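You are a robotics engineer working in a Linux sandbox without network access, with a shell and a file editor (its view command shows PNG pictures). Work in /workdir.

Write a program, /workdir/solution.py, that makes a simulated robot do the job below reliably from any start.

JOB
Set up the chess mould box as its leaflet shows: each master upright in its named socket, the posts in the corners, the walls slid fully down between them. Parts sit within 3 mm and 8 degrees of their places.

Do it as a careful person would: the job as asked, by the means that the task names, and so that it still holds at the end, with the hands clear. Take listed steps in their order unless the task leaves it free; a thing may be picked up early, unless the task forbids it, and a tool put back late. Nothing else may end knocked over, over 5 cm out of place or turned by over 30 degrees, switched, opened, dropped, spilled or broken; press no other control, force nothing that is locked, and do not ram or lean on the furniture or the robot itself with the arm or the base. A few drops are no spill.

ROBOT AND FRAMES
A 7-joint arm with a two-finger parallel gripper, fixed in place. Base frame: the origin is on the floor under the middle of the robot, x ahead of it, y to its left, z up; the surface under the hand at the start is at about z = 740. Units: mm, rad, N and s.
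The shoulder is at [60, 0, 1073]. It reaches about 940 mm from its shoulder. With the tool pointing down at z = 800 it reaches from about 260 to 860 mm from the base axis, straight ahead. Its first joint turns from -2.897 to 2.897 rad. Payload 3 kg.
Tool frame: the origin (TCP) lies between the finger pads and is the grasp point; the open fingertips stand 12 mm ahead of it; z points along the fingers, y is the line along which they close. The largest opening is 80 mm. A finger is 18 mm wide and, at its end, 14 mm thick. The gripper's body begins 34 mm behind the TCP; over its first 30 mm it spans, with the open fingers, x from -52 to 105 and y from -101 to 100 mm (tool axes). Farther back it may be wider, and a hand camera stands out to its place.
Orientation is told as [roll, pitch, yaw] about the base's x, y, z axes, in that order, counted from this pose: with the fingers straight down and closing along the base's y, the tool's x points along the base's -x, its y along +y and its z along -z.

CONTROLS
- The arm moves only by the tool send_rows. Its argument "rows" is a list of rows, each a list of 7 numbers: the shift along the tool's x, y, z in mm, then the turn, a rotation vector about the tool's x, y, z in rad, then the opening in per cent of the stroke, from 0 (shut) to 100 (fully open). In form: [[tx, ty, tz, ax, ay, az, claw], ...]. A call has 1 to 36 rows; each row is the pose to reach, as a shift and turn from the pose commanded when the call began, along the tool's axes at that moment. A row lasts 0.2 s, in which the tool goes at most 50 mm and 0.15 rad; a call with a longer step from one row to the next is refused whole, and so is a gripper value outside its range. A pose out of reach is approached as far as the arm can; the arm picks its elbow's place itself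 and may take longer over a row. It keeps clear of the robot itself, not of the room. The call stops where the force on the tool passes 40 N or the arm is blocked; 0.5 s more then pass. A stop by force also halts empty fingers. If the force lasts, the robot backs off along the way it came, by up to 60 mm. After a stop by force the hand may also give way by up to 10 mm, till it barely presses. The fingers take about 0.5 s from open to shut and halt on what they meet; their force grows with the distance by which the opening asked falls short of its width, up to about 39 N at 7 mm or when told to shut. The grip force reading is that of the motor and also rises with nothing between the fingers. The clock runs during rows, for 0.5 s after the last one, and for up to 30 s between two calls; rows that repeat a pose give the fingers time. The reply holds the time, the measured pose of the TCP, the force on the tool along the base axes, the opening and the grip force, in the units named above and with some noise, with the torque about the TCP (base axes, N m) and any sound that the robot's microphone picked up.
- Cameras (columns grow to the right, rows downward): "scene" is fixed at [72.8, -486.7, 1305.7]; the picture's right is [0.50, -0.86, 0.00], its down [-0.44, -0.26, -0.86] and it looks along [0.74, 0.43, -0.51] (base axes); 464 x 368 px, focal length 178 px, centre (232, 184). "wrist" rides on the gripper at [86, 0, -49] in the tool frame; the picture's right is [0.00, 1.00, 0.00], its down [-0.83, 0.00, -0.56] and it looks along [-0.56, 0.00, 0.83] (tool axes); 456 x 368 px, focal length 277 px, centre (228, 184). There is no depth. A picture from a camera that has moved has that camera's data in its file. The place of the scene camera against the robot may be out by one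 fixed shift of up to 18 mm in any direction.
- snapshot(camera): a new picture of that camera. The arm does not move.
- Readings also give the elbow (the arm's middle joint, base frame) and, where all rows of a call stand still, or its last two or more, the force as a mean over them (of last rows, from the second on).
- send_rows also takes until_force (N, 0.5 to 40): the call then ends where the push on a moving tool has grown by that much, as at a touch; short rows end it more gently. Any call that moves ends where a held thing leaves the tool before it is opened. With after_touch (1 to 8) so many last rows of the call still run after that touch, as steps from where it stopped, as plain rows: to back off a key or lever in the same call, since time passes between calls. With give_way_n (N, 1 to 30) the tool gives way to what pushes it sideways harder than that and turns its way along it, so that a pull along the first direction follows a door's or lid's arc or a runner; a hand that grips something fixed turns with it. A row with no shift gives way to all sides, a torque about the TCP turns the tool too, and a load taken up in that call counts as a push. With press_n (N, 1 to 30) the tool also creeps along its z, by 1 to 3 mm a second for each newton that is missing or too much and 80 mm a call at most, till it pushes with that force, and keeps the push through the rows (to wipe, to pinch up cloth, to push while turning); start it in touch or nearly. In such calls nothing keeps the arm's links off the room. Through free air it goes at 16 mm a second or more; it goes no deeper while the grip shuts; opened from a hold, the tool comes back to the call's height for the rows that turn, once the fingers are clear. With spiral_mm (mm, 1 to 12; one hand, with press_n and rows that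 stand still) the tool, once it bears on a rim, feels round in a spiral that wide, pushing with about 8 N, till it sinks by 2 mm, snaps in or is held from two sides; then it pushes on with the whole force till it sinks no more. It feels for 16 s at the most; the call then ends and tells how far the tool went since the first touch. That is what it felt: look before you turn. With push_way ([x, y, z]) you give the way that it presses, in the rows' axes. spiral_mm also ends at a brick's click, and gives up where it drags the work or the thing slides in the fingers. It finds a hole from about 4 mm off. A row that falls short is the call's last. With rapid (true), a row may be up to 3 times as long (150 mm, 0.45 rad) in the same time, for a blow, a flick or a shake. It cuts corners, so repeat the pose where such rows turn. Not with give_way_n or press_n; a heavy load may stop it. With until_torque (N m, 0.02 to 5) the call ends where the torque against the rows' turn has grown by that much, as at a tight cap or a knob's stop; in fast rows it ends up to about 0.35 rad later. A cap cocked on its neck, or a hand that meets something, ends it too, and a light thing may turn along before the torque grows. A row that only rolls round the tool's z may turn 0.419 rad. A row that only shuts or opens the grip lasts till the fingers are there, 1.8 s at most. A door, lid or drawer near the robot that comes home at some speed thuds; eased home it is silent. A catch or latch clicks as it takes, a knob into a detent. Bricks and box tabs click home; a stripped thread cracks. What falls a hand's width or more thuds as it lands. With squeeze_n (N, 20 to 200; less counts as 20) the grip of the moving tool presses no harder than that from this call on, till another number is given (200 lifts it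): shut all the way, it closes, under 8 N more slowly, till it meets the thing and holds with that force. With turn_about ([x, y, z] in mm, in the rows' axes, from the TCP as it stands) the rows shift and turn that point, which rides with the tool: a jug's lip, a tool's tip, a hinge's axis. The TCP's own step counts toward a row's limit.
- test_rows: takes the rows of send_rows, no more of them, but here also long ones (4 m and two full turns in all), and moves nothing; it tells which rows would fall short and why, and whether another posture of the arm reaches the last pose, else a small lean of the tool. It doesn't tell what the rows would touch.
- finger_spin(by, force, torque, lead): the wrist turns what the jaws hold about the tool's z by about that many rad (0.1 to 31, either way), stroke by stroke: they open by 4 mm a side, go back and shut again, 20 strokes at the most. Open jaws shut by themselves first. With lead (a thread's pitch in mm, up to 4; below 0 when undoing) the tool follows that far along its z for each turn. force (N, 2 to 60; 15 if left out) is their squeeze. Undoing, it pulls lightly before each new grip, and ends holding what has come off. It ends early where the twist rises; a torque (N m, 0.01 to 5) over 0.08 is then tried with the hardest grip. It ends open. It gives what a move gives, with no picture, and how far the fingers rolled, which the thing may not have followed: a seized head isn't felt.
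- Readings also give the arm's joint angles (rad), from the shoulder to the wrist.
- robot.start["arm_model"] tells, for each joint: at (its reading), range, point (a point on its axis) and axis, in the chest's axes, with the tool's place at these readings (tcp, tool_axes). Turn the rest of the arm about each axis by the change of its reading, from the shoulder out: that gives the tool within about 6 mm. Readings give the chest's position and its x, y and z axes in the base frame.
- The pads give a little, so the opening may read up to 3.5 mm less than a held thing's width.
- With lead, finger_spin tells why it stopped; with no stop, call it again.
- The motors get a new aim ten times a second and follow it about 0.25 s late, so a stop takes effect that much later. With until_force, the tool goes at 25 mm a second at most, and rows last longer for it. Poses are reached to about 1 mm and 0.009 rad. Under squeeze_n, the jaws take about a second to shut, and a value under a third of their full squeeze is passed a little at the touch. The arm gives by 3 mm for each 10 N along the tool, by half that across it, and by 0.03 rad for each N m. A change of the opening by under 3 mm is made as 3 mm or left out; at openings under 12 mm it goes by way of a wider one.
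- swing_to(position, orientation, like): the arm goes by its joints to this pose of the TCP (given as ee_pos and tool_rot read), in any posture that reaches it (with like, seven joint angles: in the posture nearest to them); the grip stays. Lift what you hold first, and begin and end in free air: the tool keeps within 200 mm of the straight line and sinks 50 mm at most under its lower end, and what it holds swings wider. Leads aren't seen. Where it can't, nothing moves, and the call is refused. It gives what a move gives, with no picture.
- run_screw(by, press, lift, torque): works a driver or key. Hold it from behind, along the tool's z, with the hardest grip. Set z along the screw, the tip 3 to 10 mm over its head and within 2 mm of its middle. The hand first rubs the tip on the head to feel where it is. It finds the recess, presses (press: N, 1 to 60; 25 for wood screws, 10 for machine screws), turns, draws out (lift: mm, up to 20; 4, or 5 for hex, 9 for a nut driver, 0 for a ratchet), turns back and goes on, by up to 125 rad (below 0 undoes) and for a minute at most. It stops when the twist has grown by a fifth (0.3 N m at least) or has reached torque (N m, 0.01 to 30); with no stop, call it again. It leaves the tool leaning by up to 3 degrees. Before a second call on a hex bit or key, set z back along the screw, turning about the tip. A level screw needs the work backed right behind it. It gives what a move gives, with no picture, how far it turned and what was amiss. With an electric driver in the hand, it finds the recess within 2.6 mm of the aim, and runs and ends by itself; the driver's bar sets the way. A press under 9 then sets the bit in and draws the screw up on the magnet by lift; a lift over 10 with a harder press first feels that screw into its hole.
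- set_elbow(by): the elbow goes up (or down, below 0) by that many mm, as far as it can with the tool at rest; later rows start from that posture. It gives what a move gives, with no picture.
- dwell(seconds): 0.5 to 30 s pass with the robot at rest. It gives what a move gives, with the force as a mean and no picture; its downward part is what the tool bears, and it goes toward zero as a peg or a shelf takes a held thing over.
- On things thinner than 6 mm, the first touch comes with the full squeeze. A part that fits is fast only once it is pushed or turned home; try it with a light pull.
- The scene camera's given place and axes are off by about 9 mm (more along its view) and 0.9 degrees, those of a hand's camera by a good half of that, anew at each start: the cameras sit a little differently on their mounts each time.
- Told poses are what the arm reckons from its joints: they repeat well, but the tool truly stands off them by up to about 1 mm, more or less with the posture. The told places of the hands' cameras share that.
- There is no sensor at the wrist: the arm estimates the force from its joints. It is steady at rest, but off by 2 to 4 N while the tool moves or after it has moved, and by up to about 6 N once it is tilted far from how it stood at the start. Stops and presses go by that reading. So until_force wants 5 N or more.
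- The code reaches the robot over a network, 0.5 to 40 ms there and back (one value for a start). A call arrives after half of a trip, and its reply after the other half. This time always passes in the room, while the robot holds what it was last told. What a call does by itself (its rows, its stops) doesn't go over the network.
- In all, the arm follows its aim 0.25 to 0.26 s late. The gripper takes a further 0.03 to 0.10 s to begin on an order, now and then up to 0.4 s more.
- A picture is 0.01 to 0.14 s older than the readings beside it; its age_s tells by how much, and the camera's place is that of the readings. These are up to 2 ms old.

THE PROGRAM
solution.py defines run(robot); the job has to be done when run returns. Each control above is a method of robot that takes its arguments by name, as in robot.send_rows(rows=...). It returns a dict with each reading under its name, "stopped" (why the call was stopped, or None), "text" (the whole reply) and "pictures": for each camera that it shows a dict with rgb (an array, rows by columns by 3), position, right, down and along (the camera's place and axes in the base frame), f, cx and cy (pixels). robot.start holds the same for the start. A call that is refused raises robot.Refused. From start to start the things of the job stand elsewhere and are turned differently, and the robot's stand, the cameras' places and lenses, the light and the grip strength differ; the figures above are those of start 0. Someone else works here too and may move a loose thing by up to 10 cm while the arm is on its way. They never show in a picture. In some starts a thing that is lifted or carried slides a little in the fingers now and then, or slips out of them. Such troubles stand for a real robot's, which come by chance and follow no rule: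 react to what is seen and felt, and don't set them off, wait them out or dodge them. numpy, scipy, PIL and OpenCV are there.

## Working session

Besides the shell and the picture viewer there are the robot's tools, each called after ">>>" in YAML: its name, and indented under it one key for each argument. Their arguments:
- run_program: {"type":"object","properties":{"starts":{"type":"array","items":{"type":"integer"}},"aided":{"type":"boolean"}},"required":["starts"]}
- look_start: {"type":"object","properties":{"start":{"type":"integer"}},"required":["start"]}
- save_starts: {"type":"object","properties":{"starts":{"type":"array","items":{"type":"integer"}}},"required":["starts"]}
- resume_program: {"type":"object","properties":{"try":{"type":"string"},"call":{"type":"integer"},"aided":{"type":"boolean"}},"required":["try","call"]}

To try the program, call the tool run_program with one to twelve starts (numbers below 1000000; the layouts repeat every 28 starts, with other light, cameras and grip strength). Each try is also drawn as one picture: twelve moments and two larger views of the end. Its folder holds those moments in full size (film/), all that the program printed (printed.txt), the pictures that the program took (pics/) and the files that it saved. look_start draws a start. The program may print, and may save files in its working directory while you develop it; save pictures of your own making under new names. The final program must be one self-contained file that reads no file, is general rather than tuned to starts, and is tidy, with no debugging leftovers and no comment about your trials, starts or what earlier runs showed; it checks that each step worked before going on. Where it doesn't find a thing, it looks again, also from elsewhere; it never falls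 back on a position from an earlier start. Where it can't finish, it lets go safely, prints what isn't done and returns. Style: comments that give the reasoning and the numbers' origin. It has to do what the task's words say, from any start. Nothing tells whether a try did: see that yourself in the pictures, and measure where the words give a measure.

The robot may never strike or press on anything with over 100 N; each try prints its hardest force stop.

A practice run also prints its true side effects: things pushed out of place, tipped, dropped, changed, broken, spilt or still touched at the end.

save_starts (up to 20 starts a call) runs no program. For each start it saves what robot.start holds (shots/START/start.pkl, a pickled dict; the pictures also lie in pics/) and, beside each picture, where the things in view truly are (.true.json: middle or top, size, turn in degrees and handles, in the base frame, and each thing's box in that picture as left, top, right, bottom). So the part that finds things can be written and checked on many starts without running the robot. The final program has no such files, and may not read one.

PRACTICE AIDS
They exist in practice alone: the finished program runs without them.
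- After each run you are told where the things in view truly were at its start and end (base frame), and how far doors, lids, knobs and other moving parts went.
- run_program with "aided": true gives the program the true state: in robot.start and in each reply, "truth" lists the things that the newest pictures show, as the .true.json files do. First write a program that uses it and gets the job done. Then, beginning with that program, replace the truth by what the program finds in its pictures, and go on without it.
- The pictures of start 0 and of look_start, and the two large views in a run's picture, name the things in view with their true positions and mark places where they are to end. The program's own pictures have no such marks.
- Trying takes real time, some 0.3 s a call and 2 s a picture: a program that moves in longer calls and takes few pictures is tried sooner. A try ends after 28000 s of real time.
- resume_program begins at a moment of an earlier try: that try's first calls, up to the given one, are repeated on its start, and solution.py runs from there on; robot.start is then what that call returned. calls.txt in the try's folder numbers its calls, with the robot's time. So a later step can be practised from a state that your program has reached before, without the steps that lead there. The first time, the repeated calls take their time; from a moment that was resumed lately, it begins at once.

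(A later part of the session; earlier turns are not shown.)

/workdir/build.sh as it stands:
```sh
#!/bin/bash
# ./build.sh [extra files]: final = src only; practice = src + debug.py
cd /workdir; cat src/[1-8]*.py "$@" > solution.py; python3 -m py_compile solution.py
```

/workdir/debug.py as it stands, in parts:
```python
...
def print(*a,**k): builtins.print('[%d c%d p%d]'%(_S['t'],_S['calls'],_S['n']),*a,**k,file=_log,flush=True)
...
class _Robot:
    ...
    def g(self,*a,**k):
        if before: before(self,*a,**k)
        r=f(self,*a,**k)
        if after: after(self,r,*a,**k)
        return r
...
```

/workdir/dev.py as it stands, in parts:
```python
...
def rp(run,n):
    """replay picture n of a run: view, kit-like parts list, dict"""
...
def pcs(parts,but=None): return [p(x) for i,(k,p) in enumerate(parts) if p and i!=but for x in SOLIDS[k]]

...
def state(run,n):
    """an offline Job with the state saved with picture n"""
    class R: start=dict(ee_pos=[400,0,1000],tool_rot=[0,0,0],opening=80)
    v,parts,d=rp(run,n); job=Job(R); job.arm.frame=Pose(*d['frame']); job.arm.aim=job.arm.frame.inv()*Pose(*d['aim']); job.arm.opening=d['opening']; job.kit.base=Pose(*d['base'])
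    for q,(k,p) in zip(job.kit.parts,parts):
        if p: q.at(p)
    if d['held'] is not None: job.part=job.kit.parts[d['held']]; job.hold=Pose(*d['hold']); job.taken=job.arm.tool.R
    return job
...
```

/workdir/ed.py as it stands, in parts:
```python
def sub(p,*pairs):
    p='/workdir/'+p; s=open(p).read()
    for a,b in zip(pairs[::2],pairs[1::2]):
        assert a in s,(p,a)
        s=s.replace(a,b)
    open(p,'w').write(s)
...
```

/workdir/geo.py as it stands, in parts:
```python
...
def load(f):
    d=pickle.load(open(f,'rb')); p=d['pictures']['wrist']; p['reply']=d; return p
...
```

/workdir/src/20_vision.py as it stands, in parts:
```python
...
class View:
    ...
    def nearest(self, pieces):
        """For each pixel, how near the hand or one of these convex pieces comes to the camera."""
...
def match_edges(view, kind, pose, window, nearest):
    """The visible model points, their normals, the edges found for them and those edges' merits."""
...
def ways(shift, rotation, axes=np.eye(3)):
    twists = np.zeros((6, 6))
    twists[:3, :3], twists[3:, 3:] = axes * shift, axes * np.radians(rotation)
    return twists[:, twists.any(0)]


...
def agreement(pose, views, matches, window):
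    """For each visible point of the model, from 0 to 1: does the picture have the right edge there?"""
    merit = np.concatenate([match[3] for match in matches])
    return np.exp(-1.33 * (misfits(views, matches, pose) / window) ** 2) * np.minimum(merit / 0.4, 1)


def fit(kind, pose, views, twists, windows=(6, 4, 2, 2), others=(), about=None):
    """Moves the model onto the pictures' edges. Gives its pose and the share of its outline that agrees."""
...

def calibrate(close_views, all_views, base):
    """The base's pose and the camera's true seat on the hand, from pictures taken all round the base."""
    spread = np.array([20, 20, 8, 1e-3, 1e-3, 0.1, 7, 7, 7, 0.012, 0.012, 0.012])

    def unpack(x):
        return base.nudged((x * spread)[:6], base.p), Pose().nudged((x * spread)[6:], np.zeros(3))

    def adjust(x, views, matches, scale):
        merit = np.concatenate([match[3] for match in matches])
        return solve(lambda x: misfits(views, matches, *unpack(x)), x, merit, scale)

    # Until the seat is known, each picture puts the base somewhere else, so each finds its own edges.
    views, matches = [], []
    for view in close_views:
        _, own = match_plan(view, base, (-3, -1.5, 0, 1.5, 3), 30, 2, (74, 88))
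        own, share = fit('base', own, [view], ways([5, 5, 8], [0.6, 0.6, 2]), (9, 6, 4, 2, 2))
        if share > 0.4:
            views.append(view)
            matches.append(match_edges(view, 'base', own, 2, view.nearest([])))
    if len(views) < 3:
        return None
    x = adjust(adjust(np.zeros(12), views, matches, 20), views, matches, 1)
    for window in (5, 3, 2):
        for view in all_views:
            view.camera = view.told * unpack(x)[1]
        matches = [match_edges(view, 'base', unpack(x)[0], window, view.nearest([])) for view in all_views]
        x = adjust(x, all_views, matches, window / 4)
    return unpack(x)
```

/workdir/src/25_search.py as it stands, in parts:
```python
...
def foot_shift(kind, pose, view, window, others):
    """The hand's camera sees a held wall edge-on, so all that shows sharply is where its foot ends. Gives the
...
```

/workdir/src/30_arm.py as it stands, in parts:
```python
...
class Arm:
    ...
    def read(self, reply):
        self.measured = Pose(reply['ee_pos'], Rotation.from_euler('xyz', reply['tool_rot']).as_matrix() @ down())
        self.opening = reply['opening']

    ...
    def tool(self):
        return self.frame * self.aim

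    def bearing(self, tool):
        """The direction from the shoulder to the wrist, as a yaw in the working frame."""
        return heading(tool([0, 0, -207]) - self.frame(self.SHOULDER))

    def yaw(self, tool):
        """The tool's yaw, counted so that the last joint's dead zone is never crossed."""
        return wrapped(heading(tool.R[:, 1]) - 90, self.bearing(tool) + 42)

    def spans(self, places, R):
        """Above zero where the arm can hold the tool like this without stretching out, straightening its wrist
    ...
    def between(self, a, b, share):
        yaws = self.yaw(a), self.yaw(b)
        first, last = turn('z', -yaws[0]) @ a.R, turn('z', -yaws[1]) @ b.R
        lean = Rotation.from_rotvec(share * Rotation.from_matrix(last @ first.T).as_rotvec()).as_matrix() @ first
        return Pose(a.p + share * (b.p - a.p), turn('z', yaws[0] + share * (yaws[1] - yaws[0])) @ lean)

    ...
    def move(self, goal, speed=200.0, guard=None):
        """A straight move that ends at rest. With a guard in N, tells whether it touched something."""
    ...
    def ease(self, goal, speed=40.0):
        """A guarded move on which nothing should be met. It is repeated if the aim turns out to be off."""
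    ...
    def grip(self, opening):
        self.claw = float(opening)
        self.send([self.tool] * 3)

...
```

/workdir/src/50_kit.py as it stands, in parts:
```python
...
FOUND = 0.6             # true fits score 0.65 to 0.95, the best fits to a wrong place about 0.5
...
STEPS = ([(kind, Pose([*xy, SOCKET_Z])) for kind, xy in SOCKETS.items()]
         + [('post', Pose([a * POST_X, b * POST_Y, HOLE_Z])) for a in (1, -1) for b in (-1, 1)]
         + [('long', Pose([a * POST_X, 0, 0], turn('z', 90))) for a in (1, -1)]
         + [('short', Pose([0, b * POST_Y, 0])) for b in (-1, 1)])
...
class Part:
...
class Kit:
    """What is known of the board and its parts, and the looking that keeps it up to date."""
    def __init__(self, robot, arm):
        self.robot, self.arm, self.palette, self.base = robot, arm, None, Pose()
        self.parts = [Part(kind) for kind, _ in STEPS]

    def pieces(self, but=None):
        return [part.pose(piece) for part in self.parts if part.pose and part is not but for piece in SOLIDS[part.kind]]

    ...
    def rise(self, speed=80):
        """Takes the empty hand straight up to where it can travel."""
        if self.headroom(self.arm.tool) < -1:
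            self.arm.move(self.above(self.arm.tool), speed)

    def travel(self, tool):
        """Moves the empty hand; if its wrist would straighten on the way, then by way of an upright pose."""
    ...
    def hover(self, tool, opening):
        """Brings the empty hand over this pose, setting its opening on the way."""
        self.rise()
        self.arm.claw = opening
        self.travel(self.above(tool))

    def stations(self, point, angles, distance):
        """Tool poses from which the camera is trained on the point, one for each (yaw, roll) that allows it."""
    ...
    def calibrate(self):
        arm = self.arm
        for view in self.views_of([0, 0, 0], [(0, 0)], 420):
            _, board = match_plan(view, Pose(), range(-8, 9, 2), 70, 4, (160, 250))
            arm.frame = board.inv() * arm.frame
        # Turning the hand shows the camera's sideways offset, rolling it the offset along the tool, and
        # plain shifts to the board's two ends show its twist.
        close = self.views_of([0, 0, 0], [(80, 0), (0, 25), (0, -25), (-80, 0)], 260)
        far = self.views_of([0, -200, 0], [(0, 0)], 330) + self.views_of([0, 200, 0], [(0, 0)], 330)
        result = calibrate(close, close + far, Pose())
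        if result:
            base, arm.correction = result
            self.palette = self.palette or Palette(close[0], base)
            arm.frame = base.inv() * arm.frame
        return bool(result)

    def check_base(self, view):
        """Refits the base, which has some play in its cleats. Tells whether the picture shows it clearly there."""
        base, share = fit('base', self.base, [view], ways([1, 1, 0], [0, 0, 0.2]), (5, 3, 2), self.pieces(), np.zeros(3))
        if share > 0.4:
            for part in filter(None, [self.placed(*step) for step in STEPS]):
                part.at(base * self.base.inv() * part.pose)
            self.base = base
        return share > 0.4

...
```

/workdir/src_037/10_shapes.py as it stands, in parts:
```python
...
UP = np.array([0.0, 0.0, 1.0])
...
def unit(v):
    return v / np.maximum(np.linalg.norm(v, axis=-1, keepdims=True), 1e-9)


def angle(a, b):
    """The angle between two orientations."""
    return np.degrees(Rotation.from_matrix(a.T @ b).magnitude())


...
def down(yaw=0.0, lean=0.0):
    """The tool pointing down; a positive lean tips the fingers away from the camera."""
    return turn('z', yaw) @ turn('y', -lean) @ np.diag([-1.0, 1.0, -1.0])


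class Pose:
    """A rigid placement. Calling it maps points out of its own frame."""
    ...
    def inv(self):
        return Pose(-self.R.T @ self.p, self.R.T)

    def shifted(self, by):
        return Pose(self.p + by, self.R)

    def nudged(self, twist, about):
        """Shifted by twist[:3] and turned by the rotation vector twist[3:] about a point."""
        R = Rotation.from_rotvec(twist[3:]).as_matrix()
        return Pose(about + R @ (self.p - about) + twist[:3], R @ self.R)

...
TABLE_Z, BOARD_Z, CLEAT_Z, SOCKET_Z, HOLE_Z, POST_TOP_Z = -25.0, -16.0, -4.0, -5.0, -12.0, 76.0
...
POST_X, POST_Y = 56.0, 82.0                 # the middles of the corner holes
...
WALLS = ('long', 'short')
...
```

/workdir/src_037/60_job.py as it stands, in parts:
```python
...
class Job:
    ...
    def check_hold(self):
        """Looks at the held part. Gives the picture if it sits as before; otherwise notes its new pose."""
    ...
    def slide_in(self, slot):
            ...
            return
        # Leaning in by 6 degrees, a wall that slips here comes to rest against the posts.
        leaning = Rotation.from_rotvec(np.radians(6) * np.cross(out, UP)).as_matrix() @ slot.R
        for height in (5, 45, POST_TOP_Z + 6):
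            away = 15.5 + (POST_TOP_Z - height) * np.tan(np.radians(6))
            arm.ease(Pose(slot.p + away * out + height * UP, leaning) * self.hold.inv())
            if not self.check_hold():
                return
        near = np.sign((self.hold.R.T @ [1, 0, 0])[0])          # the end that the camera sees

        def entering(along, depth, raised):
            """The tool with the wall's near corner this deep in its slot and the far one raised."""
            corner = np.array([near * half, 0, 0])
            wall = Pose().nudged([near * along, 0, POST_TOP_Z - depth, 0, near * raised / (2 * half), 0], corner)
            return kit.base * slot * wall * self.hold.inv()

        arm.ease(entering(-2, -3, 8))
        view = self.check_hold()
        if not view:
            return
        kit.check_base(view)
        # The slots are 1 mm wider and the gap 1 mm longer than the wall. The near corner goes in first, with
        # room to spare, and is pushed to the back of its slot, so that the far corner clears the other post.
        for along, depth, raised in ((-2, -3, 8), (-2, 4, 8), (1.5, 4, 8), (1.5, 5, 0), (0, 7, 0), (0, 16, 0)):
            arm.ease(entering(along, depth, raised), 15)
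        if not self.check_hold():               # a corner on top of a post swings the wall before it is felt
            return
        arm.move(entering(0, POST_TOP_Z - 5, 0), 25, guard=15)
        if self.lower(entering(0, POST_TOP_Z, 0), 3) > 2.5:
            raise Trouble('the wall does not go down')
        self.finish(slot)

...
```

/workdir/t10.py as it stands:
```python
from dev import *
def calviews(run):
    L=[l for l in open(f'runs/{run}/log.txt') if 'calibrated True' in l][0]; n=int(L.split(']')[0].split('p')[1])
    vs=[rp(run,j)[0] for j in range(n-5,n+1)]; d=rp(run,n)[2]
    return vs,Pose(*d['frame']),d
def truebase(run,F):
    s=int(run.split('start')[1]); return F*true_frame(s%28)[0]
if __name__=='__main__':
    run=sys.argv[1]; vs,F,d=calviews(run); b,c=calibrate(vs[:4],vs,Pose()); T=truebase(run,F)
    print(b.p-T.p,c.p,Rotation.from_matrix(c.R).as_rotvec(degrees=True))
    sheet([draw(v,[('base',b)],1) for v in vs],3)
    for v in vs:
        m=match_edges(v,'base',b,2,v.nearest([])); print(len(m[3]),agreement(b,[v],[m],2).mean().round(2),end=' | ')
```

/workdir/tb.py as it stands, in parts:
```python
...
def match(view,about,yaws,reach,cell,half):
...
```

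View /workdir/v/a.png

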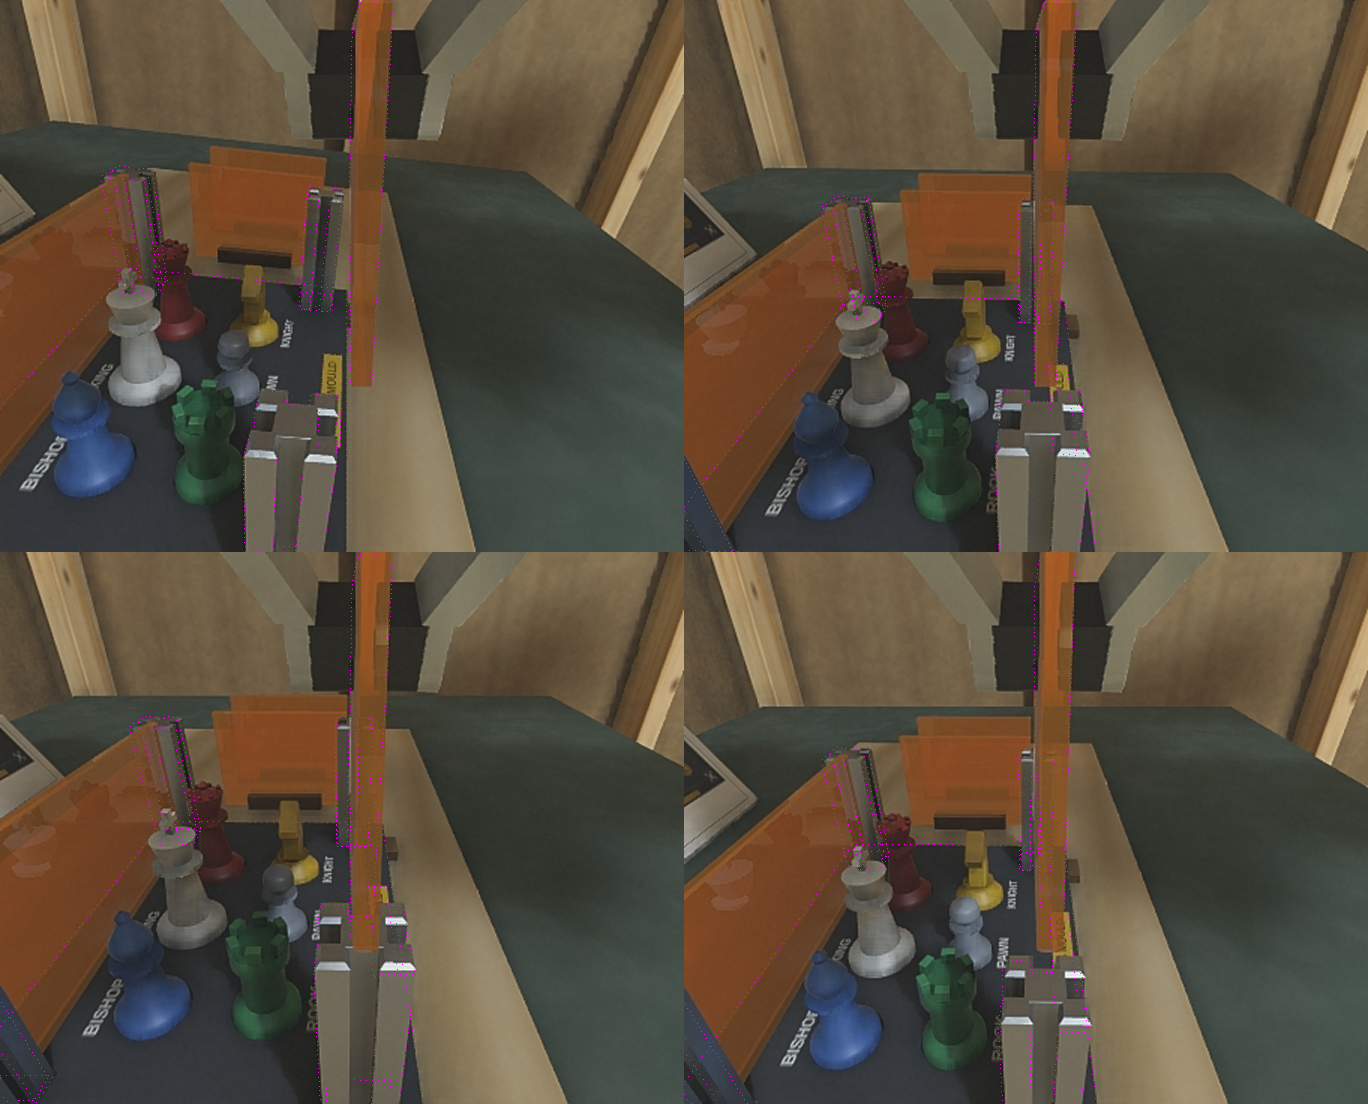

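```bash
cd /workdir && cat > t13.py <<'EOF'
from dev import *
for run,n in [('037_start125',166),('037_start125',167),('037_start121',169),('037_start121',222),('037_start125',165),('034_start111',1),('034_start111',75),('036_start111',60)]:
    v,parts,d=rp(run,n); k=parts[d['held']][0]; F=Pose(*d['frame'])
    if '121' in run: v.tool=v.tool*Pose([3,0,-4.3])
    if n==167: d['hold']=rp(run,166)[2]['hold']
    e=v.tool*Pose(*d['hold']); others=pcs(parts,d['held']); near=v.nearest(others)
    if '121' in run: pass
    t=min([t for t in d['truth'] if k in t['name']],key=lambda t:np.linalg.norm(F(t['centre'])-e([0,0,39])))
    print(run,n,'true-exp',F(t['centre'])-e([0,0,39]),'t',t['tilt'],'exp t%.0f'%e.tilt)
    def sup(p): return (agreement(p,[v],[match_edges(v,k,p,2,near)],2)-.5).sum()
    small=ways([.7,.4,.7],[.3,.5,.3],v.tool.R)
    o='  swing'
    for s in range(-24,25,4):
        p,q=fit(k,e.nudged([0,0,0,*v.tool.R@np.radians([0,s,0])],v.tool.p),[v],small,(4,3,2,2),others,v.tool.p); o+=' %d:%.2f/%.0f'%(s,q,sup(p))
    print(o); o='  slide'
    for s in range(0,33,4):
        p,q=fit(k,e.shifted(-s*UP),[v],small,(4,3,2,2),others,v.tool.p); o+=' %d:%.2f/%.0f'%(s,q,sup(p))
    print(o,'foot',foot_shift(k,e,v,40,others))
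EOF
python3 t13.py
```

```text
037_start125 166 true-exp [  0.4   10.46 -10.8 ] t 17 exp t0
  swing -24:0.47/-4 -20:0.48/-3 -16:0.50/0 -12:0.50/-1 -8:0.79/34 -4:0.77/34 0:0.84/44 4:0.85/48 8:0.84/49 12:0.83/48 16:0.84/53 20:0.86/55 24:0.83/50
  slide 0:0.84/44 4:0.83/41 8:0.81/37 12:0.77/32 16:0.75/28 20:0.74/26 24:0.70/22 28:0.69/18 32:0.63/12 foot None
037_start125 167 true-exp [  0.16   9.59 -10.41] t 17 exp t0
  swing -24:0.46/-3 -20:0.46/-5 -16:0.48/-4 -12:0.49/-4 -8:0.51/1 -4:0.74/33 0:0.78/41 4:0.81/45 8:0.83/49 12:0.86/52 16:0.84/54 20:0.85/56 24:0.83/54
  slide 0:0.78/41 4:0.77/40 8:0.72/30 12:0.68/27 16:0.70/22 20:0.69/22 24:0.65/21 28:0.63/17 32:0.62/14 foot [0.   4.79 0.  ]
037_start121 169 true-exp [ 0.02 -3.95  0.58] t 11 exp t0
  swing -24:0.79/41 -20:0.82/46 -16:0.85/50 -12:0.93/62 -8:0.72/31 -4:0.69/29 0:0.64/23 4:0.57/16 8:0.53/14 12:0.53/13 16:0.55/13 20:0.55/13 24:0.55/13
  slide 0:0.64/23 4:0.65/22 8:0.79/46 12:0.80/48 16:0.77/47 20:0.75/39 24:0.77/41 28:0.72/33 32:0.60/14 foot None
037_start121 222 true-exp [-0.59 -4.46  1.16] t 11 exp t0
  swing -24:0.81/46 -20:0.84/49 -16:0.88/55 -12:0.97/67 -8:0.86/52 -4:0.70/19 0:0.63/21 4:0.59/15 8:0.58/14 12:0.57/13 16:0.58/14 20:0.57/13 24:0.57/13
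  slide 0:0.63/21 4:0.65/37 8:0.81/49 12:0.82/51 16:0.79/46 20:0.76/32 24:0.79/43 28:0.74/37 32:0.61/15 foot None
037_start125 165 true-exp [ 0.61  0.76 -0.05] t 3 exp t3
  swing -24:0.56/6 -20:0.53/4 -16:0.73/27 -12:0.77/34 -8:0.80/41 -4:0.83/49 0:0.91/57 4:0.90/58 8:0.86/56 12:0.86/59 16:0.73/33 20:0.58/13 24:0.52/4
  slide 0:0.91/57 4:0.85/51 8:0.86/46 12:0.83/43 16:0.82/40 20:0.80/37 24:0.81/37 28:0.76/30 32:0.68/22 foot [-0.    0.3  -0.01]
034_start111 1 true-exp [ -3.15   0.25 -18.45] t 0 exp t0
  swing -24:0.60/13 -20:0.58/13 -16:0.53/3 -12:0.52/5 -8:0.53/6 -4:0.52/4 0:0.53/3 4:0.52/4 8:0.51/1 12:0.50/-1 16:0.45/-9 20:0.45/-9 24:0.46/-7
  slide 0:0.53/3 4:0.57/11 8:0.60/17 12:0.83/53 16:0.93/68 20:0.96/72 24:0.95/69 28:0.87/53 32:0.79/38 foot [-7.92  0.03 -0.  ]
034_start111 75 true-exp [ -4.82   0.17 -18.14] t 1 exp t0
  swing -24:0.67/23 -20:0.67/24 -16:0.57/9 -12:0.58/12 -8:0.58/11 -4:0.55/8 0:0.54/7 4:0.50/-0 8:0.51/1 12:0.51/2 16:0.51/1 20:0.51/2 24:0.52/5
  slide 0:0.54/7 4:0.60/16 8:0.66/26 12:0.92/69 16:0.96/75 20:0.98/80 24:0.97/78 28:0.83/52 32:0.82/46 foot [-9.33  0.   -0.01]
036_start111 60 true-exp [-4.26  0.75 -6.44] t 0 exp t0
  swing -24:0.67/26 -20:0.69/30 -16:0.73/40 -12:0.79/48 -8:0.83/57 -4:0.89/70 0:0.74/44 4:0.70/36 8:0.70/37 12:0.67/31 16:0.62/22 20:0.60/18 24:0.63/22
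  slide 0:0.74/44 4:0.94/78 8:0.96/84 12:0.87/67 16:0.81/56 20:0.73/41 24:0.73/39 28:0.69/32 32:0.65/23 foot [-5.59 -0.   -0.  ]
```

```bash
cd /workdir && cat > t14.py <<'EOF'
# at the slot-entry picture: error of base fit vs near-post fit, lengthwise and sideways (relative to the held wall's error)
from dev import *
import re
R=[]
for f in sorted(glob.glob('runs/03[27]_start*/log.txt'))+sorted(glob.glob('runs/028_start*/log.txt')):
    run=f.split('/')[1]; L=open(f).read().split('\n')
    for a,b in zip(L,L[1:]):
        m=re.match(r'\[\d+ c\d+ p(\d+)\]    hold True.* t[2-6]\)',a)
        if not(m and ' base q' in b): continue
        n=int(m[1]); v,parts,d=rp(run,n); k=parts[d['held']][0]
        if k not in WALLS: continue
        F=Pose(*d['frame']); w=v.tool*Pose(*d['hold']); ax=unit(v.tool.R[:,0]*[1,1,0]); A=np.c_[ax,np.cross(UP,ax),UP]
        i=min((i for i,(kk,p) in enumerate(parts) if kk=='post' and p),key=lambda i:np.linalg.norm((parts[i][1].p-v.camera.p)[:2])); P=parts[i][1]
        T=[F(t['centre']) for t in d['truth'] if 'post' in t['name']]; tp=min(T,key=lambda c:np.linalg.norm(c-P([0,0,44])))
        tw=min([F(t['centre']) for t in d['truth'] if k in t['name']],key=lambda c:np.linalg.norm(c-w([0,0,39])))
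        ew=tw-w([0,0,39]); goal=min([g for kk,g in STEPS if kk=='post'],key=lambda g:np.linalg.norm(g.p-P.p))
        B0=Pose(*d['base']); B,q=fit('base',B0,[v],ways([1,1,0],[0,0,.2]),(5,3,2),pcs(parts),np.zeros(3))
        others=pcs(parts,i)
        p1,q1=fit('post',Pose(B0(goal.p),P.R),[v],ways([1.5,1.5,0],[0,0,1]),(8,4,2,2),others)
        E=[(tp-x-ew)@A for x in (B0(goal.p)+44*UP,B(goal.p)+44*UP,p1([0,0,44]))]
        R.append([*E[0][:2],*E[1][:2],*E[2][:2],q1])
        if abs(np.array(R[-1][:6])).max()>2 or q1<.55: print(run,n,k,np.round(R[-1],1),'zerr %.1f'%(tp-P([0,0,44]))[2],'ew',(ew@A).round(1))
R=np.array(R); print(len(R),'mean',R.mean(0),'sd',R.std(0),'max',abs(R).max(0),'minq',R[:,6].min())
EOF
python3 t14.py
```

```text
032_start111 173 long [-1.4  1.9 -2.2  1.2 -1.1  0.5  0.9] zerr 0.3 ew [ 2.1 -0.4  0.6]
037_start125 145 long [-1.2 -0.2 -2.  -0.6 -1.3 -0.1  0.9] zerr -1.4 ew [ 0.5 -0.3 -1.4]
037_start125 165 long [-2.9  0.2 -4.4  0.4 -2.8  0.8  0.9] zerr -1.3 ew [ 0.8 -0.6 -0.1]
106 mean [-0.78 -0.03 -0.87 -0.05 -0.68 -0.02  0.87] sd [0.58 0.57 0.63 0.53 0.47 0.45 0.04] max [2.87 1.92 4.37 1.37 2.79 1.17 0.96] minq 0.7399010579725007
```

```bash
cd /workdir && python3 - <<'EOF'
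from ed import *
sub('src/20_vision.py','''def calibrate(close_views, all_views, base):
    """The base's pose and the camera's true seat on the hand, from pictures taken all round the base."""
    spread = np.array([20, 20, 8, 1e-3, 1e-3, 0.1, 7, 7, 7, 0.012, 0.012, 0.012])
''','''def calibrate(close_views, all_views, base, height_error):
    """The base's pose and the camera's true seat on the hand, from pictures taken all round the base."""
    spread = np.array([20, 20, height_error, 1e-3, 1e-3, 0.1, 7, 7, 7, 0.012, 0.012, 0.012])
''')
sub('src/50_kit.py','''        self.parts = [Part(kind) for kind, _ in STEPS]
''','''        self.parts = [Part(kind) for kind, _ in STEPS]
        self.top = None                         # the height of the base's top face over the floor, once it is felt
''','''        result = calibrate(close, close + far, Pose())
        if result:
''','''        result = calibrate(close, close + far, Pose(), 8)
        if result:
            self.top = self.top or self.feel_top(result[0])
            result = calibrate(close, close + far, Pose(arm.frame([0, 0, self.top]) * UP), 0.2)
        if result:
''','''    def check_base(self, view):''','''    def feel_top(self, base):
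        """The pictures tell the base's height only to about 3 mm, so the shut fingers touch it between its sockets."""
        arm, tool = self.arm, base * Pose([0, 23, 12], down())
        self.hover(tool, 0)
        touched = arm.move(tool.shifted(8 * UP), 25, guard=9) or arm.move(tool.shifted(-8 * UP), 10, guard=7)
        felt, seen = arm.measured.p[2] - 12, arm.frame.inv()(base.p)[2]
        self.rise()
        arm.grip(80)
        return felt if touched and abs(felt - seen) < 7 else seen

    def check_base(self, view):''')
sub('src/60_job.py','''            return kit.base * slot * wall * self.hold.inv()

        arm.ease(entering(-2, -3, 8))
        view = self.check_hold()
        if not view:
            return
        kit.check_base(view)
''','''            return (kit.base * slot * wall * self.hold.inv()).shifted(off)

        arm.ease(entering(-2.6, -3, 8))
        view = self.check_hold()
        if not view:
            return
        # The post under that corner fills the picture, and tells best where the slot is.
        post = min((part for part in kit.parts if part.kind == 'post' and part.pose),
                   key=lambda part: np.linalg.norm(part.pose.p - view.camera.p))
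        nominal = Pose(kit.base(np.sign(post.pose.p) * [POST_X, POST_Y, -HOLE_Z]), post.pose.R)
        seen, share = fit('post', nominal, [view], ways([1.5, 1.5, 0], [0, 0, 1]), (8, 4, 2, 2), kit.pieces(post))
        off += (seen.p - nominal.p) * (share > FOUND)
''','''((-2, -3, 8), (-2, 4, 8), (1.5, 4, 8)''','''((-2.6, -3, 8), (-2.6, 4, 8), (1.5, 4, 8)''',
'''        near = np.sign((self.hold.R.T @ [1, 0, 0])[0])          # the end that the camera sees
''','''        near, off = np.sign(self.hold.R[0, 0]), np.zeros(3)     # the end that the camera sees; the slot's error
''')
sub('t10.py','vs,Pose());','vs,Pose(),8);')
EOF
cat > t15.py <<'EOF'
# walls in hand: support of still / slid / swung accounts against the truth
from dev import *
rows=[]
for run in sys.argv[1:]:
 for dd in sorted(glob.glob(f'runs/{run}*')):
  if '037_start121' in dd: continue
  for f in sorted(glob.glob(dd+'/p*.pkl')):
    n=int(f[-7:-4]); d=pickle.load(open(f,'rb'))
    if d['held'] is None or d['parts'][d['held']][0] not in WALLS or d['opening']>10: continue
    v,parts,d=rp(dd[5:],n); k=parts[d['held']][0]; e=v.tool*Pose(*d['hold']); F=Pose(*d['frame']); c=e([0,0,39])
    T=[t for t in d['truth'] or [] if k in t['name']]
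    if not T: continue
    t=min(T,key=lambda t:np.linalg.norm(F(t['centre'])-c)); err=F(t['centre'])-c; others=pcs(parts,d['held'])
    if foot_shift(k,e,v,3,others) is not None: continue
    near=v.nearest(others); tool=v.tool
    def sup(p,w=2): return (agreement(p,[v],[match_edges(v,k,p,w,near)],w)-.5).sum()
    tw=ways([.5,.4,.7],[.3,.7,.3],tool.R)
    def ref(ps):
        ps=sorted(ps,key=lambda p:-sup(p))[:4]; return max([fit(k,p,[v],tw,(4,3,2,2),others,tool.p) for p in ps],key=lambda r:sup(r[0]))
    A=[ref([e]),ref([e.shifted(-s*UP) for s in np.arange(.5,40,1.5)]),ref([e.nudged([0,0,0,*tool.R@np.radians([0,s,0])],tool.p) for s in range(-30,31,2)])]
    S=[sup(a[0]) for a in A]; E=[np.linalg.norm(F(t['centre'])-a[0]([0,0,39])) for a in A]
    rows.append((np.linalg.norm(err),max(S[1:])-S[0]))
    if np.linalg.norm(err)>3.2 or max(S[1:])-S[0]>5 or abs(t['tilt']-e.tilt)>3: print(dd[5:],n,k,'true',err.round(1),'t%s/%.0f'%(t['tilt'],e.tilt),'sup',np.round(S),'err',np.round(E,1),'t',[round(a[0].tilt) for a in A],'q',[round(a[1],2) for a in A])
print(len(rows))
EOF
python3 t15.py 032 034 035 036 037 | cut -c1-170
```

```text
032_start111 126 long true [ -3.2   0.2 -18.2] t0/0 sup [ 2. 38. 11.] err [17.7 17.1 28.4] t [1, 1, 21] q [0.53, 0.83, 0.58]
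032_start112 197 short true [-1.  -0.2 -0.8] t4/4 sup [27. 35. 27.] err [1.1 1.1 1.6] t [5, 5, 6] q [0.69, 0.71, 0.69]
032_start113 177 short true [ -0.1  -0.8 -12. ] t0/0 sup [24. 64. 27.] err [12.2  1.2 12.2] t [0, 1, 1] q [0.67, 0.98, 0.7]
032_start116 171 long true [ -0.5  -5.2 -19.6] t0/0 sup [34. 54. 30.] err [20.4  4.3 24.2] t [0, 1, 5] q [0.75, 0.9, 0.72]
032_start116 172 long true [-0.1 -4.3 -1.2] t0/0 sup [55. 54. 55.] err [4.4 4.3 5.1] t [0, 0, 4] q [0.9, 0.9, 0.91]
032_start116 173 long true [-0.6 -4.2 -1.4] t0/0 sup [49. 50. 49.] err [4.2 4.1 4.2] t [0, 0, 0] q [0.87, 0.86, 0.87]
032_start117 185 short true [-0.8 -1.3 -8.6] t0/0 sup [25. 66. 41.] err [ 8.8  1.9 10.3] t [1, 1, 13] q [0.68, 0.98, 0.77]
034_start111 1 long true [ -3.1   0.3 -18.5] t0/0 sup [ 3. 41. 12.] err [18.  14.8 28.5] t [1, 1, 21] q [0.52, 0.82, 0.59]
034_start111 75 short true [ -4.8   0.2 -18.1] t1/0 sup [ 7. 49. 23.] err [17.2 13.  19.8] t [1, 1, 21] q [0.54, 0.83, 0.66]
036_start111 33 long true [ -2.8 -13.9   0.7] t0/1 sup [17. 33. 21.] err [13.5 15.9 16.8] t [1, 1, 11] q [0.59, 0.7, 0.63]
036_start111 34 long true [ -2.6 -14.1   1. ] t0/1 sup [17. 36. 22.] err [13.8 16.2 17. ] t [1, 1, 11] q [0.6, 0.72, 0.64]
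036_start111 60 long true [-4.3  0.8 -6.4] t0/0 sup [41. 82. 24.] err [ 6.7  3.9 21.1] t [0, 1, 23] q [0.73, 0.94, 0.66]
036_start111 63 long true [  2.6   1.1 -10.8] t0/0 sup [23. 53. 37.] err [10.9  5.7 16.5] t [1, 2, 14] q [0.64, 0.81, 0.73]
037_start120 147 long true [-0.1 -1.2 -8.7] t6/0 sup [-2. 61. 28.] err [ 8.8  3.8 19.4] t [1, 2, 22] q [0.44, 0.86, 0.68]
037_start120 219 short true [ -5.3   0.1 -10.7] t7/0 sup [-12.  29.  22.] err [11.2  5.5 16.8] t [2, 0, 25] q [0.41, 0.66, 0.65]
037_start120 222 short true [ 3.6 -0.6  4.6] t7/0 sup [57. 57. 67.] err [4.7 4.9 2.7] t [2, 2, 4] q [0.84, 0.84, 0.91]
037_start120 223 short true [ 3.4 -0.3  4. ] t7/0 sup [52. 51. 61.] err [4.  4.3 1.9] t [2, 2, 4] q [0.81, 0.8, 0.87]
037_start124 201 short true [ -0.5   0.6 -10.9] t0/0 sup [ 7. 70. 23.] err [11.1  1.9 13.5] t [0, 0, 21] q [0.54, 0.91, 0.66]
037_start125 166 long true [  0.4  10.5 -10.8] t17/0 sup [45. 41. 53.] err [14.  11.8  3.1] t [2, 1, 18] q [0.85, 0.82, 0.85]
037_start125 167 long true [ 0.5  8.5 -8.8] t17/2 sup [40. 44. 46.] err [12.  10.   7.7] t [3, 3, 6] q [0.78, 0.78, 0.81]
037_start125 168 long true [  1.2   8.5 -10.1] t16/0 sup [45. 44. 45.] err [11.7 11.4 11.7] t [1, 1, 1] q [0.8, 0.79, 0.8]
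037_start129 128 long true [ -4.6   0.5 -17.7] t0/0 sup [33. 78. 25.] err [17.2  3.9 33.3] t [1, 1, 28] q [0.7, 0.96, 0.69]
037_start129 166 long true [  0.2   1.4 -18.1] t0/0 sup [36. 82. 19.] err [17.9  2.  34.1] t [0, 0, 30] q [0.72, 0.99, 0.65]
037_start129 173 long true [ -0.4  -2.9 -14.3] t0/0 sup [41. 73. 41.] err [13.9  0.8 13.4] t [1, 1, 1] q [0.76, 0.96, 0.75]
127
```

```bash
cd /workdir && grep -v seek runs/037_start125/log.txt | tail -26 | head -12 | cut -c1-250; cat > t16.py <<'EOF'
from dev import *
job=state('037_start125',202); arm,kit=job.arm,job.kit
print(arm.tool.p,arm.yaw(arm.tool),180-arm.tool.tilt,arm.bearing(arm.tool),arm.frame(arm.SHOULDER))
for t in kit.stations(np.array([-170,230,10.]),((0,0),(70,0),(-70,0)),320):
    print(t.p,arm.yaw(t),180-t.tilt,arm.spans(t.p,t.R),[int(arm.spans(p.p,p.R)) for p in (arm.between(arm.tool,t,s) for s in np.linspace(0,1,11))])
EOF
python3 t16.py; tail -4 runs/037_start125/calls.txt
```

```text
[747 c489 p180] SURVEY [-22.  46.  -5.]
[764 c495 p183] SURVEY [-55. -15.  77.]
[781 c501 p186] SURVEY [20  0]
[797 c507 p189] SURVEY [ 20 230]
[814 c513 p192] SURVEY [  20 -230]
[824 c517 p194] SURVEY [ 20 420]
[837 c523 p197] SURVEY [  20 -420]
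[849 c527 p199] SURVEY [-170    0]
[862 c533 p202] SURVEY [-170  230]
[869 c534 p202] giving up: the arm fell short
[869 c534 p202] not done: knight, rook, long, short, short
[869 c534 p202] real 1079 s, cpu 96 s
[-202.27   88.3   225.46] -69.9743444025795 0.046993407151092015 -18.461233889083477 [-666.41  243.27  306.94]
[-263.94  230.    225.32] 0.0 0.0 32.08879607899553 [32, 32, 32, 32, 32, 32, 32, 31, 32, 32, 32]
[-202.13  141.72  225.32] 70.0 8.537736562175269e-07 32.39722843105387 [32, 32, 32, 32, 32, 32, 32, 32, 32, 32, 32]
[-202.13  318.28  225.32] -70.0 8.537736562175269e-07 32.323975754842614 [32, 32, 32, 32, 32, 32, 32, 32, 32, 32, 32]
531 857.3 s snapshot
532 862.5 s send_rows
533 862.5 s snapshot
534 869.6 s send_rows
```

```bash
cd /workdir && python3 mkres.py 037_start125 202 && cat > s2.py <<'EOF'

def _go(self):
    arm=self.arm; r=self.robot
    print(r.start['text'] if 'text' in r.start else r.start.keys())
    for t in self.stations(np.array([-170,230,10.]),((0,0),(70,0),(-70,0)),320):
        try: self.travel(t)
        except Trouble as e: print('TROUBLE',e)
        print(t.p,arm.frame(arm.measured.p),angle((arm.frame*arm.measured).R,t.R),_S['last']['text'][:900].replace('\n',' | '))
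    raise r.Refused('end')
Kit.take_stock=_go
EOF
./build.sh debug.py res.py s2.py; sed -n 530,533p runs/037_start125/calls.txt
```

```text
calls 533 held None opening 12.9
530 857.3 s send_rows
531 857.3 s snapshot
532 862.5 s send_rows
533 862.5 s snapshot
```

>>> resume_program:
  try: "037_start125"
  call: 532
  aided: true

```text
start 125: the program ran to its end; ended at 874 s after 3 calls; force stops 0; side effects: none; picture: runs/039_start125/film.png
truly, at the start (base frame, mm): blue bishop master middle [544.0, 460.0, 775.0], turned -45.0 degrees; white king master middle [499.0, 506.0, 782.0], turned -45.0 degrees; red queen master middle [590.0, 414.0, 779.0], turned -45.0 degrees; green rook master middle [491.0, 407.0, 771.0], turned -45.0 degrees; grey pawn master middle [537.0, 361.0, 768.0], turned -45.0 degrees; yellow knight master middle [446.0, 428.0, 774.0], turned -47.0 degrees; slotted corner post middle [658.0, 467.0, 793.0], turned -45.0 degrees; slotted corner post middle [619.0, 506.0, 793.0], turned -45.0 degrees; slotted corner post middle [580.0, 544.0, 793.0], turned -45.0 degrees; slotted corner post middle [541.0, 583.0, 793.0], turned -45.0 degrees; long mould wall middle [933.0, 71.0, 788.0], turned 45.0 degrees; long mould wall middle [894.0, 110.0, 788.0], turned 45.0 degrees; short mould wall middle [856.0, 148.0, 788.0], turned 45.0 degrees; short mould wall middle [817.0, 187.0, 788.0], turned 45.0 degrees
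truly, at the end (base frame, mm): blue bishop master middle [687.0, 349.0, 786.0], turned -47.0 degrees; white king master middle [720.0, 317.0, 793.0], turned -47.0 degrees; slotted corner post middle [685.0, 398.0, 797.0], turned 45.0 degrees; slotted corner post middle [722.0, 203.0, 797.0], turned 45.0 degrees; slotted corner post middle [604.0, 320.0, 797.0], turned -45.0 degrees; long mould wall middle [659.0, 266.0, 839.0], turned -47.0 degrees; long mould wall middle [743.0, 341.0, 804.0], turned -45.0 degrees; short mould wall middle [856.0, 149.0, 788.0], turned 45.0 degrees; short mould wall middle [817.0, 187.0, 788.0], turned 45.0 degrees; mould base middle [704.0, 300.0, 757.0], turned -45.0 degrees
```

```bash
cd /workdir; grep -v END runs/039_start125/log.txt | cut -c1-1100; grep -n "feel_top\|off +=" src/*.py
```

```text
[0 c0 p0] time_s: 862.5
ee_pos: [496.9, 219.8, 991.8]
tool_rot: [0.003, -0.002, -0.431]
contact_force: [0.5, -0.3, -0.6]
mean force: [0.58, -0.38, -0.43]
ft_torque: [0.04, 0.05, -0.05]
opening: 12.9
gripper_force: 0.0
joint angles: [2.094, 0.649, -1.71, 2.325, 0.756, 1.063, 0.353]
elbow: [40.0, 198.0, 1332.0]
joints allow a turn about the tool's z of: [1.92, -4.363]
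chest position: [-0.0, -0.2, 1073.1]
chest axes: [[1.0, 0.0, 0.0], [0.0, 1.0, 0.0], [0.0, 0.0, 1.0]]
[865 c1 p0] [-263.9  230.   225.3] [-261.2  224.5  226. ] 2.8229459834811848 time_s: 865.9 | ee_pos: [358.9, 274.3, 992.3] | tool_rot: [0.009, 0.003, 0.74] | contact_force: [0.3, -0.8, 0.1] | ft_torque: [0.08, 0.09, -0.04] | opening: 12.9 | gripper_force: 0.1 | joint angles: [2.854, 0.585, -2.117, 2.595, 0.614, 0.979, -0.466] | elbow: [-53.1, 106.9, 1360.0] | out of reach, approached as far as the arm can: row 11 (row 11: the arm would meet the robot's body; short by 6.0 mm and 0.052 rad) | joints allow a turn about the tool's z of: [0.0, -3.142] | chest position: [-0.0, -0.2, 1073.1] | chest axes: [[1.0, 0.0, 0.0], [0.0, 1.0, 0.0], [0.0, 0.0, 1.0]]
[869 c2 p0] [-202.1  141.7  225.3] [-205.3  139.1  225.7] 2.4803110270868527 time_s: 869.1 | ee_pos: [458.9, 253.8, 992.0] | tool_rot: [0.002, -0.002, 1.967] | contact_force: [-0.2, 0.0, -0.3] | mean force: [0.07, -0.22, -0.2] | ft_torque: [-0.03, 0.09, 0.03] | opening: 12.9 | gripper_force: 0.0 | joint angles: [2.513, 0.298, -1.963, 2.41, 0.363, 0.883, -1.672] | elbow: [53.9, 99.0, 1384.0] | joints allow a turn about the tool's z of: [4.189, -2.094] | chest position: [-0.0, -0.2, 1073.1] | chest axes: [[1.0, 0.0, 0.0], [0.0, 1.0, 0.0], [0.0, 0.0, 1.0]]
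[874 c3 p0] [-202.1  318.3  225.3] [-196.8  318.9  225.8] 1.764489613456102 time_s: 874.3 | ee_pos: [337.4, 386.5, 992.3] | tool_rot: [0.002, 0.0, -0.464] | contact_force: [0.4, -0.8, 0.3] | mean force: [0.14, -0.89, 0.49] | ft_torque: [0.16, 0.17, -0.02] | opening: 12.9 | gripper_force: 0.2 | joint angles: [2.674, 0.557, -1.778, 2.375, 0.66, 1.004, 0.929] | elbow: [-40.0, 141.0, 1350.0] | joints allow a turn about the tool's z of: [0.0, -4.712] | chest position: [-0.0, -0.2, 1073.1] | chest axes: [[1.0, 0.0, 0.0], [0.0, 1.0, 0.0], [0.0, 0.0, 1.0]]
[874 c3 p0] giving up: end
[874 c3 p0] not done: knight, rook, long, short, short
[874 c3 p0] real 7 s, cpu 1 s
src/50_kit.py:164:            self.top = self.top or self.feel_top(result[0])
src/50_kit.py:172:    def feel_top(self, base):
src/60_job.py:423:        off += (seen.p - nominal.p) * (share > FOUND)
```

```bash
cd /workdir; cat > s2.py <<'EOF'

def _go(self):
    arm=self.arm; r=self.robot
    def show(tag):
        l=_S['last']; print(tag,l['ee_pos'],l['tool_rot'],l['joint angles'],l['elbow'],l['stopped'],[x for x in l['text'].split('\n') if ':' not in x[:22]])
    self.travel(Pose([-40,0,220],down())); show('over')
    r.set_elbow(by=200); show('elbow')
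    r.set_elbow(by=200); show('elbow')
    arm.move(arm.tool.shifted([0,0,10])); show('moved'); print(arm.tool.p,arm.frame(arm.measured.p))
    for k in range(3):
        for t in self.stations(np.array([-170,230,10.]),((0,0),(70,0),(-70,0)),320)+self.stations(np.array([20,-230,10.]),((0,0),(70,0),(-70,0)),320):
            try: self.travel(t)
            except Trouble as e: print('TROUBLE',e)
            show('st')
    raise r.Refused('end')
Kit.take_stock=_go
EOF
./build.sh debug.py res.py s2.py
```

```text
(no output)
```

>>> resume_program:
  try: "037_start125"
  call: 532
  aided: true

```text
start 125: the program ran to its end; ended at 925 s after 19 calls; force stops 0; side effects: none; picture: runs/040_start125/film.png
truly, at the start (base frame, mm): blue bishop master middle [544.0, 460.0, 775.0], turned -45.0 degrees; white king master middle [499.0, 506.0, 782.0], turned -45.0 degrees; red queen master middle [590.0, 414.0, 779.0], turned -45.0 degrees; green rook master middle [491.0, 407.0, 771.0], turned -45.0 degrees; grey pawn master middle [537.0, 361.0, 768.0], turned -45.0 degrees; yellow knight master middle [446.0, 428.0, 774.0], turned -47.0 degrees; slotted corner post middle [658.0, 467.0, 793.0], turned -45.0 degrees; slotted corner post middle [619.0, 506.0, 793.0], turned -45.0 degrees; slotted corner post middle [580.0, 544.0, 793.0], turned -45.0 degrees; slotted corner post middle [541.0, 583.0, 793.0], turned -45.0 degrees; long mould wall middle [933.0, 71.0, 788.0], turned 45.0 degrees; long mould wall middle [894.0, 110.0, 788.0], turned 45.0 degrees; short mould wall middle [856.0, 148.0, 788.0], turned 45.0 degrees; short mould wall middle [817.0, 187.0, 788.0], turned 45.0 degrees
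truly, at the end (base frame, mm): blue bishop master middle [687.0, 349.0, 786.0], turned -47.0 degrees; white king master middle [720.0, 317.0, 793.0], turned -47.0 degrees; red queen master middle [753.0, 285.0, 790.0], turned -48.0 degrees; green rook master middle [656.0, 318.0, 782.0], turned -41.0 degrees; yellow knight master middle [721.0, 253.0, 785.0], turned -45.0 degrees; slotted corner post middle [801.0, 282.0, 797.0], turned -135.0 degrees; slotted corner post middle [685.0, 398.0, 797.0], turned 45.0 degrees; slotted corner post middle [722.0, 203.0, 797.0], turned 45.0 degrees; slotted corner post middle [604.0, 320.0, 797.0], turned -45.0 degrees; long mould wall middle [659.0, 266.0, 839.0], turned -47.0 degrees; long mould wall middle [743.0, 341.0, 804.0], turned -45.0 degrees; short mould wall middle [856.0, 149.0, 788.0], turned 45.0 degrees; short mould wall middle [817.0, 187.0, 788.0], turned 45.0 degrees; mould base middle [704.0, 300.0, 757.0], turned -45.0 degrees; chess mould parts board middle [721.0, 318.0, 750.0], turned -45.0 degrees; chess mould leaflet middle [923.0, 516.0, 873.0], turned -43.0 degrees
```

```bash
cd /workdir && grep -v END runs/$(ls runs | tail -1)/log.txt | cut -c1-260
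```

```text
[865 c1 p0] over [674.3, 272.6, 985.6] [0.009, 0.005, 0.785] [1.187, 0.702, -0.977, 1.621, 0.627, 1.169, -0.726] [213.0, 196.0, 1285.0] None ["joints allow a turn about the tool's z of: [2.967, -3.142]"]
[867 c2 p0] elbow [674.2, 272.4, 985.6] [0.005, 0.005, 0.785] [0.628, 0.469, -0.25, 1.653, 0.134, 1.042, -0.449] [245.1, 110.1, 1319.0] None ['out of reach, approached as far as the arm can: row 1']
[868 c3 p0] elbow [674.2, 272.6, 985.6] [0.007, 0.005, 0.785] [0.63, 0.469, -0.25, 1.653, 0.136, 1.044, -0.45] [245.1, 110.1, 1319.0] None ['out of reach, approached as far as the arm can: row 1']
[869 c4 p0] moved [674.3, 272.7, 995.9] [0.007, 0.005, 0.785] [0.628, 0.459, -0.251, 1.639, 0.131, 1.065, -0.447] [243.0, 107.8, 1320.9] None ["joints allow a turn about the tool's z of: [2.967, -3.316]"]
[869 c4 p0] [-40.   -0.2 229.8] [-40.   -0.3 229.7]
[872 c5 p0] st [353.0, 275.7, 991.6] [0.004, 0.002, 0.785] [0.813, -0.328, -0.059, 2.644, -0.021, 0.827, -0.014] [46.8, -21.0, 1398.9] None ["joints allow a turn about the tool's z of: [2.443, -4.363]"]
[875 c6 p0] st [459.6, 258.3, 991.5] [0.004, -0.002, 2.007] [0.857, -0.11, -0.283, 2.414, -0.038, 0.836, -1.407] [106.1, 18.0, 1395.9] None ["joints allow a turn about the tool's z of: [3.491, -2.269]"]
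[880 c7 p0] st [334.0, 382.5, 991.9] [0.0, -0.002, -0.428] [0.902, -0.122, 0.047, 2.433, 0.007, 0.831, 1.372] [83.9, 35.8, 1396.9] None ["joints allow a turn about the tool's z of: [0.698, -5.061]"]
[884 c8 p0] st [813.3, 87.1, 990.6] [0.0, -0.002, 0.791] [0.241, 0.784, -0.202, 1.119, 0.152, 1.253, -0.742] [336.0, 51.2, 1240.0] None ["joints allow a turn about the tool's z of: [2.967, -3.142]"]
[887 c9 p0] st [794.0, 193.7, 991.2] [-0.002, 0.0, -0.433] [0.473, 0.808, -0.353, 1.105, 0.264, 1.272, 0.578] [324.1, 103.0, 1235.1] None ["joints allow a turn about the tool's z of: [1.571, -4.538]"]
[890 c10 p0] st [352.9, 276.2, 991.9] [0.0, -0.003, 0.792] [0.918, -0.333, -0.166, 2.646, -0.073, 0.824, 0.017] [54.9, -29.0, 1397.9] None ["joints allow a turn about the tool's z of: [2.443, -4.363]"]
[893 c11 p0] st [459.8, 257.8, 991.7] [0.002, 0.0, 2.011] [0.974, -0.115, -0.4, 2.416, -0.061, 0.836, -1.393] [107.8, 14.0, 1396.0] None ["joints allow a turn about the tool's z of: [3.491, -2.269]"]
[899 c12 p0] st [334.2, 382.2, 992.5] [0.0, 0.0, -0.435] [0.911, -0.124, 0.037, 2.433, 0.007, 0.833, 1.377] [83.8, 35.9, 1396.9] None ["joints allow a turn about the tool's z of: [0.698, -5.061]"]
[902 c13 p0] st [812.8, 86.8, 990.7] [0.003, 0.0, 0.787] [0.274, 0.791, -0.258, 1.115, 0.195, 1.262, -0.757] [336.0, 56.0, 1239.2] None ["joints allow a turn about the tool's z of: [2.967, -3.142]"]
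[906 c14 p0] st [793.9, 192.7, 990.8] [0.003, -0.002, -0.435] [0.531, 0.822, -0.449, 1.11, 0.34, 1.276, 0.545] [321.0, 112.1, 1234.2] None ["joints allow a turn about the tool's z of: [1.571, -4.363]"]
[909 c15 p0] st [353.3, 275.4, 991.9] [0.003, -0.005, 0.787] [0.991, -0.34, -0.243, 2.648, -0.105, 0.824, 0.047] [59.9, -36.2, 1398.1] None ["joints allow a turn about the tool's z of: [2.094, -4.363]"]
[912 c16 p0] st [459.2, 258.3, 992.2] [0.001, -0.004, 2.007] [1.063, -0.122, -0.487, 2.416, -0.072, 0.838, -1.379] [109.9, 11.0, 1396.1] None ["joints allow a turn about the tool's z of: [3.491, -2.269]"]
[917 c17 p0] st [333.6, 382.4, 992.1] [0.003, -0.002, -0.431] [1.07, -0.127, -0.12, 2.436, -0.023, 0.827, 1.398] [88.0, 31.9, 1396.9] None ["joints allow a turn about the tool's z of: [0.698, -5.061]"]
[921 c18 p0] st [813.6, 86.4, 990.2] [0.003, -0.002, 0.791] [0.314, 0.801, -0.326, 1.112, 0.248, 1.267, -0.784] [336.0, 62.0, 1237.0] None ["joints allow a turn about the tool's z of: [2.967, -2.967]"]
[924 c19 p0] st [794.2, 193.2, 991.4] [0.002, 0.002, -0.435] [0.559, 0.84, -0.506, 1.096, 0.387, 1.295, 0.529] [321.0, 117.0, 1230.0] None ["joints allow a turn about the tool's z of: [1.571, -4.363]"]
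[924 c19 p0] giving up: end
[924 c19 p0] not done: knight, rook, long, short, short
[924 c19 p0] real 35 s, cpu 1 s
```

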